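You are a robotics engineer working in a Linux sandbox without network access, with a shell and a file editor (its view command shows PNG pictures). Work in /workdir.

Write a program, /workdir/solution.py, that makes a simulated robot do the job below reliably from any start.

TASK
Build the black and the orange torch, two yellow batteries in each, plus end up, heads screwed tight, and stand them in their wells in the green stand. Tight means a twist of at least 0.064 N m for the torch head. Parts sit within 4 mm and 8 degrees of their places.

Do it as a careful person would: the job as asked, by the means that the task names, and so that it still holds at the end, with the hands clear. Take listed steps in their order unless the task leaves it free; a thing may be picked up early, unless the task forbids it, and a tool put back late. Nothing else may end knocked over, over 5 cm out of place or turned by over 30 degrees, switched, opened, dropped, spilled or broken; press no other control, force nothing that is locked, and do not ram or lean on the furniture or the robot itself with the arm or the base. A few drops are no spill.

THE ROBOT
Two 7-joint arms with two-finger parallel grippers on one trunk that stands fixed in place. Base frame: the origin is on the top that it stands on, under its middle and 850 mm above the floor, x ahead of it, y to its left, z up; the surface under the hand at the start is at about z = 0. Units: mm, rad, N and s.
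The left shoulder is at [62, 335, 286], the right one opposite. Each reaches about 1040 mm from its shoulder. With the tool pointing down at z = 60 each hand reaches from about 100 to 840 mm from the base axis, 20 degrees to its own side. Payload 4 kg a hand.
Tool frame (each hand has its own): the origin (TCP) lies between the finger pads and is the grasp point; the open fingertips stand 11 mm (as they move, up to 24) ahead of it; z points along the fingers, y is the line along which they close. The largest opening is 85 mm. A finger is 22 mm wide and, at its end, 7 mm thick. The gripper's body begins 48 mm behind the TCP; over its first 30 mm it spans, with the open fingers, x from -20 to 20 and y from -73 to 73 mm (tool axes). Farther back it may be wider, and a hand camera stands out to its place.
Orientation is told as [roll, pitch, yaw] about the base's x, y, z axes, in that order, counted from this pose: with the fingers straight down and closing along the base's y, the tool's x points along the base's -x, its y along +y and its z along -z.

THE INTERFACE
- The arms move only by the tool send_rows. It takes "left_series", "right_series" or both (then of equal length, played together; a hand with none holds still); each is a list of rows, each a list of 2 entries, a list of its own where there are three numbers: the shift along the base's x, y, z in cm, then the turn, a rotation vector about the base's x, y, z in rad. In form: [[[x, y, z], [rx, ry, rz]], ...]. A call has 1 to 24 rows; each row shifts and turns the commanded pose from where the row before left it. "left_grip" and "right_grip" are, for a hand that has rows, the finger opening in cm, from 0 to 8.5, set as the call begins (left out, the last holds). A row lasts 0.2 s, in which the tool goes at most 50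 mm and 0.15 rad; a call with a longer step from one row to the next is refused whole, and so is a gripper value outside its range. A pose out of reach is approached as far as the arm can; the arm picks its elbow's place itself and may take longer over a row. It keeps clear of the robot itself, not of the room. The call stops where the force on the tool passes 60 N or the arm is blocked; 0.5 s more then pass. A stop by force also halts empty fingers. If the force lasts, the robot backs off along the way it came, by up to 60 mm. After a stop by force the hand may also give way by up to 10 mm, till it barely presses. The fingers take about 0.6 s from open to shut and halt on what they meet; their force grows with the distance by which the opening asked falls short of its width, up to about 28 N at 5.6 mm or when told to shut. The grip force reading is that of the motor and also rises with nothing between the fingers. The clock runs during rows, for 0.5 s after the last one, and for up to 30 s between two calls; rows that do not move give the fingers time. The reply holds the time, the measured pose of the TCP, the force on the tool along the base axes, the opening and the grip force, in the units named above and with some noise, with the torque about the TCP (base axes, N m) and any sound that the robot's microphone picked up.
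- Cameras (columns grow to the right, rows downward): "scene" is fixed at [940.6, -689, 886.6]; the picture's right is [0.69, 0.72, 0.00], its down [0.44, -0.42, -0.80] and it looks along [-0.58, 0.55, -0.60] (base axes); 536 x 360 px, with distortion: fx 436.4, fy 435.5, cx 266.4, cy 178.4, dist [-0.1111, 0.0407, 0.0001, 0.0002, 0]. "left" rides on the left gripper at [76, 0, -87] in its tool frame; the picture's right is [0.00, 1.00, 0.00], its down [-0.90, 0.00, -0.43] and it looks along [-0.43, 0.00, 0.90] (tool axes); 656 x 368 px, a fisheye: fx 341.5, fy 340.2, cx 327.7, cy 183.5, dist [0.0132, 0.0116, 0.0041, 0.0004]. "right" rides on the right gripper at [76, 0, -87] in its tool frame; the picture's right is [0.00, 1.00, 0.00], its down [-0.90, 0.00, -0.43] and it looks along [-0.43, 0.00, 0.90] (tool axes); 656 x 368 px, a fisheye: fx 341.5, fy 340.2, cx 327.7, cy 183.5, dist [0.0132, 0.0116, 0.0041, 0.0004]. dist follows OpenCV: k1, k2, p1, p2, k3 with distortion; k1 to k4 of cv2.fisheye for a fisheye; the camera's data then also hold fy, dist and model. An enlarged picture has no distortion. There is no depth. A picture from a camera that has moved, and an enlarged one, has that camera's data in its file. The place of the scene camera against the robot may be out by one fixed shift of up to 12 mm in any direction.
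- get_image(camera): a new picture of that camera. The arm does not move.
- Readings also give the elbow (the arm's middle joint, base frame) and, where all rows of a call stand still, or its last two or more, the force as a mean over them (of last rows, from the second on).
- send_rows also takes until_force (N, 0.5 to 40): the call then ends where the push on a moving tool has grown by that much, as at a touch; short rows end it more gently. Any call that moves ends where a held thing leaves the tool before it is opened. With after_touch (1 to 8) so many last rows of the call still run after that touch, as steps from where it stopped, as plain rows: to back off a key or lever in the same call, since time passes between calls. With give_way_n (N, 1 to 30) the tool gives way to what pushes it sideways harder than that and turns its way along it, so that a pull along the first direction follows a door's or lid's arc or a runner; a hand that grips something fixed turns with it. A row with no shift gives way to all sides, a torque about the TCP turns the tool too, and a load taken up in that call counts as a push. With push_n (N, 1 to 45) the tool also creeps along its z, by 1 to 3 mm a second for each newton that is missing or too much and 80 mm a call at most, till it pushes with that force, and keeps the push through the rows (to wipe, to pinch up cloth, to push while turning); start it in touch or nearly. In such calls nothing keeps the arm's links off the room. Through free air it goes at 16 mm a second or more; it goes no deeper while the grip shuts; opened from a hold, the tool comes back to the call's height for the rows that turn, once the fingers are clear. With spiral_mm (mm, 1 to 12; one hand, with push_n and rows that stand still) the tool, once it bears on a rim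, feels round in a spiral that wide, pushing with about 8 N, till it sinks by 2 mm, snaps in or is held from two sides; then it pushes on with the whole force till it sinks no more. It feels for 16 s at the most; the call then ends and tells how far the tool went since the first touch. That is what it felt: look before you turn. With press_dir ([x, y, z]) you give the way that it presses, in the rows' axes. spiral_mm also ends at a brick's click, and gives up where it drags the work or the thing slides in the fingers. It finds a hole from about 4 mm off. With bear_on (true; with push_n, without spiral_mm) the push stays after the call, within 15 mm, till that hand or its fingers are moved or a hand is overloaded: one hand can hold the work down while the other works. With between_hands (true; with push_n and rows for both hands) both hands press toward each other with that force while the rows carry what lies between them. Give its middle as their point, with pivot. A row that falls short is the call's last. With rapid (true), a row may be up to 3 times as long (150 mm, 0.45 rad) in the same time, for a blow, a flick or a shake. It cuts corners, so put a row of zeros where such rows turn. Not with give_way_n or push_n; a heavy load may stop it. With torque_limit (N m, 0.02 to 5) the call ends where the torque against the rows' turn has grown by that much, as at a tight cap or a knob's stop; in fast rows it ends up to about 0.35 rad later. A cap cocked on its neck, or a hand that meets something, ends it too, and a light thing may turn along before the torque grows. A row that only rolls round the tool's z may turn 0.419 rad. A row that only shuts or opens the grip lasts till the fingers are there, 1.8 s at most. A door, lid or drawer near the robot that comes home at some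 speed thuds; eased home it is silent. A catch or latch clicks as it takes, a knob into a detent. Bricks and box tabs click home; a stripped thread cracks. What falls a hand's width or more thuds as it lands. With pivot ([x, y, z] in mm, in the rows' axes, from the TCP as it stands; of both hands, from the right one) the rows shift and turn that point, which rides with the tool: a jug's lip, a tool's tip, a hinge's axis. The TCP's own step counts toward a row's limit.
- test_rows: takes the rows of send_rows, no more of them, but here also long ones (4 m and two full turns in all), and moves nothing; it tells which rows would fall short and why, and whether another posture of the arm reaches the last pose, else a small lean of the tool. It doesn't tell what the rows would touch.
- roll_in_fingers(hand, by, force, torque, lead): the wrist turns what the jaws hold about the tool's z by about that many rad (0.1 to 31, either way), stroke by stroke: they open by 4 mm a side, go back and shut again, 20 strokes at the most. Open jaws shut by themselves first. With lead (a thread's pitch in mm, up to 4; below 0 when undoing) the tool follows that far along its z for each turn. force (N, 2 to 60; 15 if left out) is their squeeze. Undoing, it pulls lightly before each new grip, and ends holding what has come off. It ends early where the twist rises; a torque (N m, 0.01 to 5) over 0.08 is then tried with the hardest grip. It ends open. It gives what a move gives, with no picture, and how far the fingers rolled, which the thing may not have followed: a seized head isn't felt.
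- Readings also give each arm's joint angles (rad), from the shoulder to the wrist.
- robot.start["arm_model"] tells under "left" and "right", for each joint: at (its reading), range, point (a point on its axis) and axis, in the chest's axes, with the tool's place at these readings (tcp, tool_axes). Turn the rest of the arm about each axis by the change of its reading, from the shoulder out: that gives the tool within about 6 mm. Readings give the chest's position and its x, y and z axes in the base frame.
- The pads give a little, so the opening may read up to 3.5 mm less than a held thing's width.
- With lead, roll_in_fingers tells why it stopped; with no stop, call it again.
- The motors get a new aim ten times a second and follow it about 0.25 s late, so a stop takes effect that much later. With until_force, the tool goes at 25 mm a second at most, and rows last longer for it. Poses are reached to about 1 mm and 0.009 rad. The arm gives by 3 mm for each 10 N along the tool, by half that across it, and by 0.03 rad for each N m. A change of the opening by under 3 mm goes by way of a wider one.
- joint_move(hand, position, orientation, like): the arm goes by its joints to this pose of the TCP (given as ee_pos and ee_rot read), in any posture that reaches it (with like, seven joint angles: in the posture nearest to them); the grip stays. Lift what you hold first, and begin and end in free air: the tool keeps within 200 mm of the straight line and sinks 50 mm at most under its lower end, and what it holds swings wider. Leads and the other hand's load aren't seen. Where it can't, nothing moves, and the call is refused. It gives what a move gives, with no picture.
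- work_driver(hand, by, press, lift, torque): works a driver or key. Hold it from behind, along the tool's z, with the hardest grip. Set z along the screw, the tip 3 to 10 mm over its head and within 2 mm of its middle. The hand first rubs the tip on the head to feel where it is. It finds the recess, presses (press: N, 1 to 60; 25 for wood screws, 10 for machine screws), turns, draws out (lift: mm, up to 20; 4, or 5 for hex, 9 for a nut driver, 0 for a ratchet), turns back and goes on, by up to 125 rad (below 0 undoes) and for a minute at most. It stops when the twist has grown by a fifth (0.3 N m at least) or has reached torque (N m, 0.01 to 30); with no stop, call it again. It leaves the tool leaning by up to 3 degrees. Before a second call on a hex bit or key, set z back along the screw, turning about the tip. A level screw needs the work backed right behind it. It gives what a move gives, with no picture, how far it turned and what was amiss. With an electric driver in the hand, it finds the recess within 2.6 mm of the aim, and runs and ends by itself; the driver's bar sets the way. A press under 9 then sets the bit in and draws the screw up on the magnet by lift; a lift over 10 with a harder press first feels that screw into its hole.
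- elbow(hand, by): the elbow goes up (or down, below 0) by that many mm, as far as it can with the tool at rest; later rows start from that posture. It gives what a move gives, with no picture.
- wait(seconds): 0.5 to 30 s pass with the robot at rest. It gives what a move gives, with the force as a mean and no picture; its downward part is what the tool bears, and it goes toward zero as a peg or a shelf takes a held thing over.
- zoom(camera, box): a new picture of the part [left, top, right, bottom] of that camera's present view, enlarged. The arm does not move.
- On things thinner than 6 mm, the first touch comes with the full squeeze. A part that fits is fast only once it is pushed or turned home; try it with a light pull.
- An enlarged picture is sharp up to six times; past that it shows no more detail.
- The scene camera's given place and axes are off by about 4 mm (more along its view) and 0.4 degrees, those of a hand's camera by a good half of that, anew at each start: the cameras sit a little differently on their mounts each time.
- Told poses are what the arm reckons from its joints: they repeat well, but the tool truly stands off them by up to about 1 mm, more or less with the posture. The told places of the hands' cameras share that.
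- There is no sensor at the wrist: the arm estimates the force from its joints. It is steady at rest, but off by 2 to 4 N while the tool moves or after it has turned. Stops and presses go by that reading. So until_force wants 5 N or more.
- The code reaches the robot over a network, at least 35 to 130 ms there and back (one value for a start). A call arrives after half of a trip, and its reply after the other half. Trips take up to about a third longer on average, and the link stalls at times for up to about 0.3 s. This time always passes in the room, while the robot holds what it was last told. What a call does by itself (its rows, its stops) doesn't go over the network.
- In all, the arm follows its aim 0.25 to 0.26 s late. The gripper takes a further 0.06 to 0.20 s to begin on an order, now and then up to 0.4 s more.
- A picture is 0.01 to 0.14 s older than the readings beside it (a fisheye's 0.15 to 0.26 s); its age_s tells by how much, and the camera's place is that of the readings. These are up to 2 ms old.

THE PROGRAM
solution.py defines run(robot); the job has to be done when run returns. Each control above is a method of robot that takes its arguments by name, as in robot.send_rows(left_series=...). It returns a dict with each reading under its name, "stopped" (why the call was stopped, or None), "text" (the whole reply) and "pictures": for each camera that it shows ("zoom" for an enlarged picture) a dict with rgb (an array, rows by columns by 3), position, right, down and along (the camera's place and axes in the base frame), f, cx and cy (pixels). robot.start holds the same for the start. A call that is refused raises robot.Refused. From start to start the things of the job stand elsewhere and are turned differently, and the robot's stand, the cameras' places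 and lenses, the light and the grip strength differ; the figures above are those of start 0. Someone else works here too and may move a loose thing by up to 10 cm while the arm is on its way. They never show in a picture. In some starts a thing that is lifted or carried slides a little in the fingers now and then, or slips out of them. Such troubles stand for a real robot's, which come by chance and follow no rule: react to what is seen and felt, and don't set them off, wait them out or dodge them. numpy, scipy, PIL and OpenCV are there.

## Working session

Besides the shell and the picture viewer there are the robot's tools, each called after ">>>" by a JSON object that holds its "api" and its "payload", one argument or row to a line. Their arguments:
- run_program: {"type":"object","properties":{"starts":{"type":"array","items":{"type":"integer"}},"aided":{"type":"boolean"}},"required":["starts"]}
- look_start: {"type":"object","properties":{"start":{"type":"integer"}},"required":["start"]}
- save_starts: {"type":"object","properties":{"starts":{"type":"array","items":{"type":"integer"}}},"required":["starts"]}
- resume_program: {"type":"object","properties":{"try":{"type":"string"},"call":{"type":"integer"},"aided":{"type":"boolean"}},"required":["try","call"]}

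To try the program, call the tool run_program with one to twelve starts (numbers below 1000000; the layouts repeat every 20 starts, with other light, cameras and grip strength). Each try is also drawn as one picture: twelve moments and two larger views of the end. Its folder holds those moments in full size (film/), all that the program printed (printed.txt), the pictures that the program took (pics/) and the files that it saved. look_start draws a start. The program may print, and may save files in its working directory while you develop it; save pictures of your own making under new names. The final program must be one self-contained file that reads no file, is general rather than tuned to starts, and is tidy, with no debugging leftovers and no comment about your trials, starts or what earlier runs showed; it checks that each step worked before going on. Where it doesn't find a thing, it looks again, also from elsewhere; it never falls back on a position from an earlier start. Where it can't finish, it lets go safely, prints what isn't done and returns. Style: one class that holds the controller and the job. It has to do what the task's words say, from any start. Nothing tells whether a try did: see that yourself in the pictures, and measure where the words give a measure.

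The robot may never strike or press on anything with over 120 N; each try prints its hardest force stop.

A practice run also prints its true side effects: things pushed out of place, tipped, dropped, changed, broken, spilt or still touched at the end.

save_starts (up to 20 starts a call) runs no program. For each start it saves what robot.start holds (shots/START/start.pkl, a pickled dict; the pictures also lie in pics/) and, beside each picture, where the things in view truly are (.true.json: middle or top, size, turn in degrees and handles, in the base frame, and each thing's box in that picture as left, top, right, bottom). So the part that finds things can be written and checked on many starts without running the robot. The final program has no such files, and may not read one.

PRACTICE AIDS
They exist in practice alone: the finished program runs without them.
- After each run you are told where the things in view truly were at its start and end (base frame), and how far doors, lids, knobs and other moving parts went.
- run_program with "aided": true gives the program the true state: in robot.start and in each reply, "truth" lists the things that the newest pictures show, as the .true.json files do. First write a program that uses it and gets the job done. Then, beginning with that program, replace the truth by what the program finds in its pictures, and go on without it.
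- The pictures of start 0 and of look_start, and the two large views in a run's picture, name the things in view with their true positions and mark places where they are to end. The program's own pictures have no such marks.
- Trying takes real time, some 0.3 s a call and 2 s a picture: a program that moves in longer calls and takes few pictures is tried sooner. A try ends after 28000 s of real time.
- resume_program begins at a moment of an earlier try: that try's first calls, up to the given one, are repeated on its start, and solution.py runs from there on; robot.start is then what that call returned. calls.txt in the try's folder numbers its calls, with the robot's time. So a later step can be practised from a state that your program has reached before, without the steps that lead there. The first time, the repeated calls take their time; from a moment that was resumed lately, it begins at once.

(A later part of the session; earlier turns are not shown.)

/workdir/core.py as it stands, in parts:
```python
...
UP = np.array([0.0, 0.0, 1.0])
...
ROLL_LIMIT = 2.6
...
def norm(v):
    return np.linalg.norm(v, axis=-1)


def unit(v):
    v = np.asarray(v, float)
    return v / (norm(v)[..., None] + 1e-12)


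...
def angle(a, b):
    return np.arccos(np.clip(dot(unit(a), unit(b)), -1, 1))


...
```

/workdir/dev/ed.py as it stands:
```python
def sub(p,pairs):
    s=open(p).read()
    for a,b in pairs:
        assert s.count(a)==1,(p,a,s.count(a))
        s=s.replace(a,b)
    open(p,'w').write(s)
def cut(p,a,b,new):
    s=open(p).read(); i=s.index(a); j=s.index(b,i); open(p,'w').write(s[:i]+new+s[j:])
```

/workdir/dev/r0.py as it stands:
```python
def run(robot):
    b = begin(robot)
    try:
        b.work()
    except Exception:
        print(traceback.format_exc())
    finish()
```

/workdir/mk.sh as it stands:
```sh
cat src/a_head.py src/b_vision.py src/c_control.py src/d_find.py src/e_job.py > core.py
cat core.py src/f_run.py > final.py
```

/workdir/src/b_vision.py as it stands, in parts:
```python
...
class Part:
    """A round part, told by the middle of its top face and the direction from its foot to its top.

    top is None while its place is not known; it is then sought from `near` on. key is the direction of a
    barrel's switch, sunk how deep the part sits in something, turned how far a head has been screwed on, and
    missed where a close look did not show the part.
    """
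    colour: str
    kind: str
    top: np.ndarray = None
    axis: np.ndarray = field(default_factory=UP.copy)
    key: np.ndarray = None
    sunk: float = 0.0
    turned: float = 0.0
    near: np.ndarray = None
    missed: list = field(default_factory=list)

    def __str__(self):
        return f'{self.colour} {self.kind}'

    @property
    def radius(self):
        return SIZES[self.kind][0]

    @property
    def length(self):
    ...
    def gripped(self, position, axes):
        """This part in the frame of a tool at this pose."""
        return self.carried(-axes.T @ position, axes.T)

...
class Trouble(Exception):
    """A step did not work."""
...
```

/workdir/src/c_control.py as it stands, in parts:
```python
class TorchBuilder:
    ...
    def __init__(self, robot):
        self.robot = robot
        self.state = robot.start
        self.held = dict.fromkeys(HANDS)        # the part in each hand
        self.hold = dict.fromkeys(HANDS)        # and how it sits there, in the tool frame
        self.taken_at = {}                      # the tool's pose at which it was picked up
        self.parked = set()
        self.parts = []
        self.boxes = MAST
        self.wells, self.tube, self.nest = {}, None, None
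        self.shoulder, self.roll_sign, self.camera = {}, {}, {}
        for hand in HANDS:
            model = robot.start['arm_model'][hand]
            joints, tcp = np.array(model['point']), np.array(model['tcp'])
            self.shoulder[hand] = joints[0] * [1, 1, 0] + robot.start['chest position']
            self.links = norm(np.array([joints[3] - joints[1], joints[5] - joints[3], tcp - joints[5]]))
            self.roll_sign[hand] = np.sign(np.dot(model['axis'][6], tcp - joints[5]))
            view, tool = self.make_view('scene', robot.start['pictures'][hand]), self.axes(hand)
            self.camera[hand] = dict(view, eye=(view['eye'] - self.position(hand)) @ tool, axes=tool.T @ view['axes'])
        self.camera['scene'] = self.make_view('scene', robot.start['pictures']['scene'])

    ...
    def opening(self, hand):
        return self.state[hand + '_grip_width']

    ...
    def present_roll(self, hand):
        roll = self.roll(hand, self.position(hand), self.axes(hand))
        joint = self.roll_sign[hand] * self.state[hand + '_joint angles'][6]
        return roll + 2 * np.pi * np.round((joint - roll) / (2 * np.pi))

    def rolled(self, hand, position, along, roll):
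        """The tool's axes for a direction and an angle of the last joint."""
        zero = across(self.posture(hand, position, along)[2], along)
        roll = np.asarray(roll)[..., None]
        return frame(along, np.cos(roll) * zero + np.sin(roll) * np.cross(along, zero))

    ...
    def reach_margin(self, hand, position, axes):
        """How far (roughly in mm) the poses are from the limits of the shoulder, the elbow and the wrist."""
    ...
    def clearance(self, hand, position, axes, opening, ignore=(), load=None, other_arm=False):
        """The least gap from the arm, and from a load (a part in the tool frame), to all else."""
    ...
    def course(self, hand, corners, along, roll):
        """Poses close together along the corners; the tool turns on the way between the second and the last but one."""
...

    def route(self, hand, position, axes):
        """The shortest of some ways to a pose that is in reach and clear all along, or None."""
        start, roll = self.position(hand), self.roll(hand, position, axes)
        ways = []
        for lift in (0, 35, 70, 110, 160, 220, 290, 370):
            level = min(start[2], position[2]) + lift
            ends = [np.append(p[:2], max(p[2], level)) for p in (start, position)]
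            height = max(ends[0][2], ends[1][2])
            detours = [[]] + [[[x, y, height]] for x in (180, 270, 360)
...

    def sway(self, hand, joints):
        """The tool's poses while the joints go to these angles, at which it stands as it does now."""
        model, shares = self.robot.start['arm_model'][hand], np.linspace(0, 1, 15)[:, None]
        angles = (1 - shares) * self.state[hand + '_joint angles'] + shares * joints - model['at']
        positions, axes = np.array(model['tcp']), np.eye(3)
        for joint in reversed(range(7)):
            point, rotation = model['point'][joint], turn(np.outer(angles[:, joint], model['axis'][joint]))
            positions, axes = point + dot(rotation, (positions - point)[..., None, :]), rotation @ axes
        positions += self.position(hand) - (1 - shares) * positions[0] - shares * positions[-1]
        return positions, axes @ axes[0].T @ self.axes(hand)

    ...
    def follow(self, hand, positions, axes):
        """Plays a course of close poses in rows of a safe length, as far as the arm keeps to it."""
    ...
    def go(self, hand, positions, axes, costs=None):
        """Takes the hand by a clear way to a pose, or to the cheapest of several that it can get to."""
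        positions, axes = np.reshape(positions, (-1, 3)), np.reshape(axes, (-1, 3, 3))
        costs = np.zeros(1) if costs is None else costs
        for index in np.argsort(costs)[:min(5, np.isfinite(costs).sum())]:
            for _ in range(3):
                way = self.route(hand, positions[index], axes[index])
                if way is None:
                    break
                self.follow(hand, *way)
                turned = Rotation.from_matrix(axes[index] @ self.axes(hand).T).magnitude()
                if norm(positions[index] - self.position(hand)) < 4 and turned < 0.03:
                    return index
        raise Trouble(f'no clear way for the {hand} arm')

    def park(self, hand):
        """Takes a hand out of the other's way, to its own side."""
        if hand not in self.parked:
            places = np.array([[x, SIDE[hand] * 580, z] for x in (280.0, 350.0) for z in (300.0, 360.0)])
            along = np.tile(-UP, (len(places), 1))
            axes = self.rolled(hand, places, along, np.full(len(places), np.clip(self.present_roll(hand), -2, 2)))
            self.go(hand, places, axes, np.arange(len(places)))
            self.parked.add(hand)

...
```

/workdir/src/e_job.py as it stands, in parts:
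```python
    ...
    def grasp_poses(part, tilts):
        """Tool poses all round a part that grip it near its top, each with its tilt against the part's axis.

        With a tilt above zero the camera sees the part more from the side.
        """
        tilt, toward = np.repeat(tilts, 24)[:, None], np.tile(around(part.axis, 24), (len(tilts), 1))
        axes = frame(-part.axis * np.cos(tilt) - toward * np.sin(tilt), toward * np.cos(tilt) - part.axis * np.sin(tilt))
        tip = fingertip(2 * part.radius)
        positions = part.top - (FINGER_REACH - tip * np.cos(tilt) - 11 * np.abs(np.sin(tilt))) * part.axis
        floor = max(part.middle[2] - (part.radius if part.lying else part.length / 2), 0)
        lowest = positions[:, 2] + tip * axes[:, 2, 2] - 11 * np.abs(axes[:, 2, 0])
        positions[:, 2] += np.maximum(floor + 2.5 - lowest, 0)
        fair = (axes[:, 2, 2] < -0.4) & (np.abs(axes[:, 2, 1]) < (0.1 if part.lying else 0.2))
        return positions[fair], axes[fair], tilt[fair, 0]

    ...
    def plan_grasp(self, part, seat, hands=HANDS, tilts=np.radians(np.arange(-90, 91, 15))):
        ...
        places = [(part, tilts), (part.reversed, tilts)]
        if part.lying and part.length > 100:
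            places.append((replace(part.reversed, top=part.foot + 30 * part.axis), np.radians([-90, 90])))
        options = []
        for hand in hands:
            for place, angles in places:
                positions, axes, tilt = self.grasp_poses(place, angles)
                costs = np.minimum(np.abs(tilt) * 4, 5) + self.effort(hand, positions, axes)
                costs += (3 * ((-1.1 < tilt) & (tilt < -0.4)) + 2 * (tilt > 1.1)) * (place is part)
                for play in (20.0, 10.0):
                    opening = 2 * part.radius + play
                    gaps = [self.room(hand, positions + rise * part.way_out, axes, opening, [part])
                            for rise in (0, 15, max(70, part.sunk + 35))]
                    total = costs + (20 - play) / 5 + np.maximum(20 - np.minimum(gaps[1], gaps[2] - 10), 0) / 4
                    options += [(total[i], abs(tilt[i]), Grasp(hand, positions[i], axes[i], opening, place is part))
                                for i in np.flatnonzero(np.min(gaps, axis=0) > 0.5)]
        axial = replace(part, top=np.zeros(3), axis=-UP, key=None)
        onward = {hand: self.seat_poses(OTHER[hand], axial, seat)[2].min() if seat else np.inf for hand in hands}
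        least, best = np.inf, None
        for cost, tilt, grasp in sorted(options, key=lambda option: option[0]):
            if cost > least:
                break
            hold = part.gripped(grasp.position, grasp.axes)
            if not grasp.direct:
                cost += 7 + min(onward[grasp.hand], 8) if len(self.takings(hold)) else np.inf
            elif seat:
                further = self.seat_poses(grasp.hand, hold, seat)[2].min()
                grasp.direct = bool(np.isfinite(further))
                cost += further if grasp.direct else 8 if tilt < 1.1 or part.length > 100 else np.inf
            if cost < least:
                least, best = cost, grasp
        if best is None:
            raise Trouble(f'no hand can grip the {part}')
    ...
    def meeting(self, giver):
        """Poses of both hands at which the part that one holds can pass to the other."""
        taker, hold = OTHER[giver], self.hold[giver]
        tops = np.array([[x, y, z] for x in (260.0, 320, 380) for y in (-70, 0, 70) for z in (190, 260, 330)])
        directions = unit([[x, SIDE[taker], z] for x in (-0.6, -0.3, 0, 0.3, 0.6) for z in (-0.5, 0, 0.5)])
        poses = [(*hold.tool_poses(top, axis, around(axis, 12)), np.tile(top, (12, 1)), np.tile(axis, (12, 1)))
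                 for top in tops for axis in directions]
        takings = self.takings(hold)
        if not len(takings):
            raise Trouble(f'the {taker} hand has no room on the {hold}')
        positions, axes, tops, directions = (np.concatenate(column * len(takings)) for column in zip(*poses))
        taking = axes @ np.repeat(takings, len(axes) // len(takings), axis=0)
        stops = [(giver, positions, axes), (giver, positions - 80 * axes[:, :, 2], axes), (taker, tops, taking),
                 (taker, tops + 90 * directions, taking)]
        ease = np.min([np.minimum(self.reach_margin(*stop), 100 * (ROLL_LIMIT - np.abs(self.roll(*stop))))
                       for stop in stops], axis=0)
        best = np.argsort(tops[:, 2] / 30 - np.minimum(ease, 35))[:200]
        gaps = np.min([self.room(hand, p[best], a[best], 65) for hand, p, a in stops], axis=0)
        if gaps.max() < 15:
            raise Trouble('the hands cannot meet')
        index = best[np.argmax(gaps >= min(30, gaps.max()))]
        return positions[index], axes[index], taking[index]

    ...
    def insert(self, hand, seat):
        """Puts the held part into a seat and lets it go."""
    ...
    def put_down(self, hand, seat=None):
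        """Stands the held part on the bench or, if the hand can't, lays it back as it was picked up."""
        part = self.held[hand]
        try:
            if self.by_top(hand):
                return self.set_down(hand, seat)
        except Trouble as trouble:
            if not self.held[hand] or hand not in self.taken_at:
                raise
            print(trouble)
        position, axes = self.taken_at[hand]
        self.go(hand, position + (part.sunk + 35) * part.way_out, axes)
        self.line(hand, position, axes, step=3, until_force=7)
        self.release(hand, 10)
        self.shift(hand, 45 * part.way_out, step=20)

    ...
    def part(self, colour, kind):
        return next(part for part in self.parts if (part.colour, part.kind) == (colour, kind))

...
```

```bash
cd /workdir && python3 - <<'E'
import sys; sys.path.insert(0,'dev')
from ed import *
p='src/c_control.py'
cut(p,'    def route','    def sway','''    def passage(self, hand, position, axes):
        """A test of which poses on the way to this one are in reach and leave a gap; near its ends less will do."""
        def gaps(*poses):
            return self.clearance(hand, *poses, self.opening(hand), load=self.hold[hand], other_arm=True)

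        ends = np.array([self.position(hand), position]), np.array([self.axes(hand), axes])
        end_gaps, end_margins = gaps(*ends), self.reach_margin(hand, *ends)

        def passable(positions, turned, gap):
            away = norm(positions[:, None] - ends[0])
            good = self.reach_margin(hand, positions, turned) >= (end_margins - 5 + 0.1 * away).min(axis=1, initial=0)
            least_gap = (end_gaps - 1.5 + 0.12 * np.maximum(away - 60, 0)).min(axis=1, initial=gap)
            return good & (gaps(positions, turned) >= least_gap)

        return passable

    def route(self, hand, position, axes):
        """The shortest of some plain ways to a pose that is in reach and clear all along, or None."""
        start, roll, passable = self.position(hand), self.roll(hand, position, axes), self.passage(hand, position, axes)
        ways = []
        for lift in (0, 35, 70, 110, 160, 220, 290, 370):
            level = min(start[2], position[2]) + lift
            ends = [np.append(p[:2], max(p[2], level)) for p in (start, position)]
            height = max(ends[0][2], ends[1][2])
            detours = [[]] + [[[x, y, height]] for x in (180, 270, 360)
                              for y in (start[1], position[1], (start[1] + position[1]) / 2, 0.0)]
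            detours += [[[x, start[1], height], [x, position[1], height]] for x in (200, 290, 370)]
            ways += [np.array([start, ends[0], *detour, ends[1], position]) for detour in detours]
        ways.sort(key=lambda way: norm(np.diff(way, axis=0)).sum() + 40 * len(way))
        courses = (self.course(hand, way, axes[:, 2], roll) + (gap,) for gap in (25, 12) for way in ways)
        return next((course[:2] for course in courses if passable(*course).all()), None)

    def winding_route(self, hand, position, axes):
        """A way to a pose, found by growing random branches from both its ends until two meet; or None.

        A state on it is the position, and the tool's direction and roll scaled to lengths.
        """
        passable, scale = self.passage(hand, position, axes), 200

        def poses(states):
            return states[:, :3], self.rolled(hand, states[:, :3], unit(states[:, 3:6]), states[:, 6] / scale)

        def stretch(first, last):
            states = np.linspace(first, last, int(norm(last - first) / 14) + 2)[1:]
            good = (norm(states[:, 3:6]) > 0.75 * scale) & passable(*poses(states), 15)
            return states[:np.argmin(np.append(good, False))], good.all()

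        def grow(tree, target):
            branch = min(tree, key=lambda branch: norm(branch[-1] - target))
            states, whole = stretch(branch[-1], target)
            if len(states):
                tree.append(branch + [states[-1 if whole else len(states) * 2 // 3]])
            return whole

        trees = ([[np.r_[self.position(hand), scale * self.axes(hand)[:, 2], scale * self.present_roll(hand)]]],
                 [[np.r_[position, scale * axes[:, 2], scale * self.roll(hand, position, axes)]]])
        for count in range(800):
            tree, other = trees[count % 2], trees[1 - count % 2]
            target = self.random.uniform([130, -450, 150, -1, -1, -1, -ROLL_LIMIT], [480, 450, 450, 1, 1, 0, ROLL_LIMIT])
            target = np.r_[target[:3], scale * unit(target[3:6]), scale * target[6]]
            if count % 8 < 4:
                target = tree[-1][-1] + (target - tree[-1][-1]) * 0.3 * (self.random.random(7) < 0.4) + np.r_[60 * UP, np.zeros(4)]
            grow(tree, target)
            if grow(other, tree[-1][-1]):
                corners, way = trees[0][-1] + trees[1][-1][-2::-1], []
                while len(corners) > 1:
                    far = next((k for k in range(len(corners) - 1, 1, -1) if stretch(corners[0], corners[k])[1]), 1)
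                    way.append(np.linspace(corners[0], corners[far], int(norm(corners[far] - corners[0]) / 14) + 2)[1:])
                    corners = corners[far:]
                return poses(np.concatenate(way))
        return None

''')
cut(p,'        for index in np.argsort(costs)[:min(5','    def park','''        goals = np.argsort(costs)[:min(5, np.isfinite(costs).sum())]
        for index, planner in [(index, self.route) for index in goals] + [(index, self.winding_route) for index in goals[:2]]:
            for _ in range(3):
                way = planner(hand, positions[index], axes[index])
                if way is None:
                    break
                self.follow(hand, *way)
                turned = Rotation.from_matrix(axes[index] @ self.axes(hand).T).magnitude()
                if norm(positions[index] - self.position(hand)) < 4 and turned < 0.03:
                    return index
        raise Trouble(f'no clear way for the {hand} arm')

''')
sub(p,[("        self.parts = []\n","        self.parts = []\n        self.random = np.random.default_rng(0)\n")])
p='src/e_job.py'
sub(p,[("""        lowest = positions[:, 2] + tip * axes[:, 2, 2] - 11 * np.abs(axes[:, 2, 0])
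""","""        lowest = positions[:, 2] + tip * axes[:, 2, 2] - np.abs(axes[:, 2, :2]) @ [11, part.radius + 12]
"""),
("(np.abs(axes[:, 2, 1]) < (0.1 if part.lying else 0.2))","(np.abs(axes[:, 2, 1]) < 0.28)"),
("costs += (3 * ((-1.1 < tilt) & (tilt < -0.4)) + 2 * (tilt > 1.1)) * (place is part)",
 "costs += 15 * np.abs(axes[:, 2, 1]) * part.lying + 3 * ((tilt < -0.4) | (tilt > 1.1)) * (place is part)"),
("for play in (20.0, 10.0):","for play in (20.0, 11.0, 6.0):"),
("total = costs + (20 - play) / 5 +","total = costs + 40 / play +"),
("""            hold = part.gripped(grasp.position, grasp.axes)
""","""            hold = part.gripped(grasp.position, grasp.axes)
            cost += 10 * sum(hand == grasp.hand and angle(axis, hold.axis) < 0.5 for hand, axis in part.vain_holds)
"""),
("cost += 7 + min(onward","cost += 4 + min(onward"),
("best = np.argsort(tops[:, 2] / 30 - np.minimum(ease, 35))[:200]",
 "best = np.argsort(tops[:, 2] / 30 + 6 * angle(axes[:, :, 2], -UP) - np.minimum(ease, 35))[:200]"),
("""        position, axes = self.taken_at[hand]
""","""        part.vain_holds.append((hand, self.hold[hand].axis))
        position, axes = self.taken_at[hand]
"""),
])
sub('src/b_vision.py',[("""    missed where a close look did not show the part.
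""","""    missed where a close look did not show the part. vain_holds are the hands, with the part's axis in their
    tool frame, that could do nothing with it.
"""),("""    missed: list = field(default_factory=list)
""","""    missed: list = field(default_factory=list)
    vain_holds: list = field(default_factory=list)
""")])
E
sh mk.sh; export OMP_NUM_THREADS=1 OPENBLAS_NUM_THREADS=1; (python3 dev/mock2.py battery,head 0 60 > /tmp/a.txt 2>&1 & python3 dev/mock2.py barrel,torch 0 60 > /tmp/b.txt 2>&1; wait); cut -c1-620 /tmp/a.txt /tmp/b.txt
```

```text
battery 14 FAIL [334.  79.  13.] [-1.  -0.1  0. ] (0, -50) FAIL  ['no hand can grip the yellow battery', ''] cpu 0
battery 16 FAIL [333.  82.  13.] [-0.4 -0.9  0. ] (50, -100) FAIL  ['no hand can grip the yellow battery', ''] cpu 0
battery 30 FAIL [278.   9.  13.] [ 0.7 -0.7  0. ] (50, 50) FAIL  ['no hand can grip the yellow battery', ''] cpu 0
battery 48 FAIL [247. 209.  13.] [-0.1 -1.   0. ] (0, 0) FAIL  ['no hand can grip the yellow battery', ''] cpu 0
battery 53 FAIL [294.  78.  13.] [0.7 0.7 0. ] (50, -50) FAIL  ['no hand can grip the yellow battery', ''] cpu 0
battery 57 FAIL [281.  11.  13.] [-0.7  0.7  0. ] (50, -100) FAIL  ['no hand can grip the yellow battery', ''] cpu 0
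battery [('ok 60', 10), ('ok 90', 10), ('ok -60', 8), ('FAIL ', 6), ('ok 135 0', 5), ('ok -45', 4), ('ok -90 0', 4), ('ok 90 0', 3), ('ok 105 0', 3), ('ok -75', 2), ('ok 75', 2), ('ok 120 0', 2), ('ok -105 0', 1)]
head 5 FAIL [241. 174.  21.] [-0.4  0.9  0. ] (0, 0) FAIL  ['no hand can grip the orange head', ''] cpu 0
head 21 FAIL [ 341. -164.   21.] [-0.7  0.7  0. ] (50, -100) FAIL  ['no hand can grip the orange head', ''] cpu 0
head 43 FAIL [333.  85.  21.] [ 0.9 -0.4  0. ] (0, 0) FAIL  ['no hand can grip the orange head', ''] cpu 0
head 44 FAIL [ 220. -113.   21.] [0.9 0.5 0. ] (50, -50) FAIL  ['no hand can grip the orange head', ''] cpu 0
head 57 FAIL [ 260. -119.   21.] [-1.  -0.2  0. ] (50, -100) FAIL  ['no hand can grip the orange head', ''] cpu 0
head [('ok 60', 15), ('ok 90', 8), ('ok -60', 6), ('ok 105 0', 5), ('FAIL ', 5), ('ok -45', 5), ('ok -75', 4), ('ok 120 0', 3), ('ok 45', 2), ('ok 135 0', 2), ('ok 75', 2), ('ok 90 0', 1), ('ok -90 0', 1), ('ok -105 0', 1)]
barrel 1 ok [193.  29.  16.] [-1.   0.3  0. ] (50, -100) ok 90 (down) 0 ['it does not show how the orange barrel sits in the hand', ''] cpu 1
barrel 2 ok [176.  39.  16.] [0.8 0.6 0. ] (50, -150) ok 60 (down) 0 ['it does not show how the orange barrel sits in the hand', ''] cpu 1
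barrel 3 ok [ 185. -101.   16.] [-0.6 -0.8  0. ] (0, 0) ok 90 (down) 0 ['it does not show how the orange barrel sits in the hand', ''] cpu 1
barrel 5 ok [ 91. -88.  16.] [1.  0.3 0. ] (0, 0) ok 60 (down) 0 ['it does not show how the orange barrel sits in the hand', ''] cpu 1
barrel 7 ok [224.  55.  16.] [-0.  1.  0.] (50, -100) ok 90 (down) 0 ['it does not show how the orange barrel sits in the hand', ''] cpu 4
barrel 8 ok [163. -72.  16.] [-1.   0.2  0. ] (0, 0) ok 90 (down) 0 ['it does not show how the orange barrel sits in the hand', ''] cpu 1
barrel 9 ok [171. 179.  16.] [1.  0.1 0. ] (0, 100) ok 75 (down) 0 ['it does not show how the orange barrel sits in the hand', ''] cpu 1
barrel 10 ok [184.  72.  16.] [-0.7  0.7  0. ] (50, 50) ok 75 (down) 30 ['it does not show how the orange barrel sits in the hand', ''] cpu 3
barrel 11 ok [197.  57.  16.] [ 0.8 -0.6  0. ] (0, 0) ok 90 (down) 0 ['it does not show how the orange barrel sits in the hand', ''] cpu 5
barrel 15 ok [ 114. -117.   16.] [0.4 0.9 0. ] (50, 0) ok 60 (down) 0 ['it does not show how the orange barrel sits in the hand', ''] cpu 1
barrel 18 ok [168. 152.  16.] [0.8 0.5 0. ] (50, -50) ok 90 (down) 0 ['it does not show how the orange barrel sits in the hand', ''] cpu 3
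barrel 23 FAIL [404. 251.  16.] [0.1 1.  0. ] (0, 0) FAIL  ['no hand can grip the orange barrel', ''] cpu 0
barrel 28 ok [119. -66.  16.] [0.9 0.4 0. ] (0, 0) ok 60 (down) 0 ['it does not show how the orange barrel sits in the hand', ''] cpu 1
barrel 31 ok [199.  53.  16.] [ 0.9 -0.4  0. ] (0, 0) ok 60 (down) -15 (down) 0 ['it does not show how the orange barrel sits in the hand', ''] cpu 1
barrel 37 ok [248. 117.  16.] [ 0.2 -1.   0. ] (50, -100) ok 90 (down) 0 ['it does not show how the orange barrel sits in the hand', ''] cpu 3
barrel 44 ok [129. -47.  16.] [0.9 0.5 0. ] (50, -50) ok 60 (down) 0 ['it does not show how the orange barrel sits in the hand', ''] cpu 1
barrel 45 ok [167.  83.  16.] [ 0.8 -0.6  0. ] (0, 0) ok 60 (down) -15 ['it does not show how the orange barrel sits in the hand', ''] cpu 1
barrel 50 ok [165.  94.  16.] [-0.7 -0.7  0. ] (50, 50) ok 60 (down) 0 ['it does not show how the orange barrel sits in the hand', ''] cpu 1
barrel 51 ok [189.  79.  16.] [ 0.7 -0.7  0. ] (0, 0) ok 60 (down) -15 (down) 0 ['it does not show how the orange barrel sits in the hand', ''] cpu 1
barrel 54 ok [220. -96.  16.] [-0.9  0.4  0. ] (0, -50) ok 90 (down) 0 ['it does not show how the orange barrel sits in the hand', ''] cpu 1
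barrel 58 ok [210.  11.  16.] [0.1 1.  0. ] (50, -50) ok 60 (down) 0 ['it does not show how the orange barrel sits in the hand', ''] cpu 1
barrel [('ok 90 (down) 0', 8), ('ok 60 (down) 0', 7), ('ok 120 0', 5), ('ok -90 0', 4), ('ok 90 0', 4), ('ok 135 0', 4), ('ok -75 (down) 0', 4), ('ok -60 (down) 0', 4), ('ok 105 0', 3), ('ok -60', 3), ('ok -105 0', 2), ('ok -45 (down) 0', 2), ('ok 60 (down) -15 (down) 0', 2), ('ok -120 0 (down) 0', 1), ('ok 75 (down) 0', 1), ('ok 75 (down) 30', 1), ('ok 135 0 (down) 0', 1), ('FAIL ', 1), ('ok -45 (down) 15', 1), ('ok 60 (down) -15', 1), ('ok -75 (down) 30', 1)]
torch 22 FAIL [262.  78.  19.] [-1.  -0.2  0. ] (50, -150) FAIL  ['no hand can grip the black torch', ''] cpu 0
torch 37 FAIL [414. 161.  19.] [ 0.2 -1.   0. ] (50, -100) FAIL  ['no hand can grip the black torch', ''] cpu 0
torch 42 FAIL [406. 266.  19.] [ 0. -1.  0.] (50, -150) FAIL  ['no hand can grip the black torch', ''] cpu 0
torch 48 FAIL [416. 164.  19.] [ 0.1 -1.   0. ] (0, 0) FAIL  ['no hand can grip the black torch', ''] cpu 0
torch 53 FAIL [409. 186.  19.] [0.1 1.  0. ] (50, -50) FAIL  ['no hand can grip the black torch', ''] cpu 0
torch [('ok -90 0', 7), ('ok 135 0', 7), ('ok -45', 7), ('ok 60', 7), ('ok 90 0', 7), ('ok 120 0', 5), ('FAIL ', 5), ('ok -60', 3), ('ok 75', 3), ('ok 90', 2), ('ok 30', 2), ('ok 105 0', 2), ('ok -90 0 (down) 30', 1), ('ok -75', 1), ('ok -150 0', 1)]
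```

```bash
cd /workdir && ls && wc -l src/* dev/dbg2.py dev/r0.py && cat mk.sh mkdev.sh mockall.sh && nproc
```

```text
core.py
dev
final.py
lg.sh
mk.sh
mk2.sh
mkdev.sh
mockall.sh
mont.py
pics
runs
shots
solution.py
src
src_bak1
src_bak2
st.sh
start0
tl.py
v
  212 src/a_head.py
  402 src/b_vision.py
  440 src/c_control.py
  267 src/d_find.py
  448 src/e_job.py
    4 src/f_run.py
  107 dev/dbg2.py
    7 dev/r0.py
 1887 total
cat src/a_head.py src/b_vision.py src/c_control.py src/d_find.py src/e_job.py > core.py
cat core.py src/f_run.py > final.py
sh mk.sh; cat core.py dev/dbg2.py dev/${1:-r0}.py > solution.py; python3 -c "import solution"
export OMP_NUM_THREADS=1 OPENBLAS_NUM_THREADS=1; (python3 dev/mock.py 0 1 2 3 4 5 6 7 8 9 > /tmp/m1.txt 2>&1 & python3 dev/mock.py 10 11 12 13 14 15 16 17 18 19 > /tmp/m2.txt 2>&1; wait); cat /tmp/m1.txt /tmp/m2.txt | grep -v "^Both" | uniq -c | cut -c1-220
2
```

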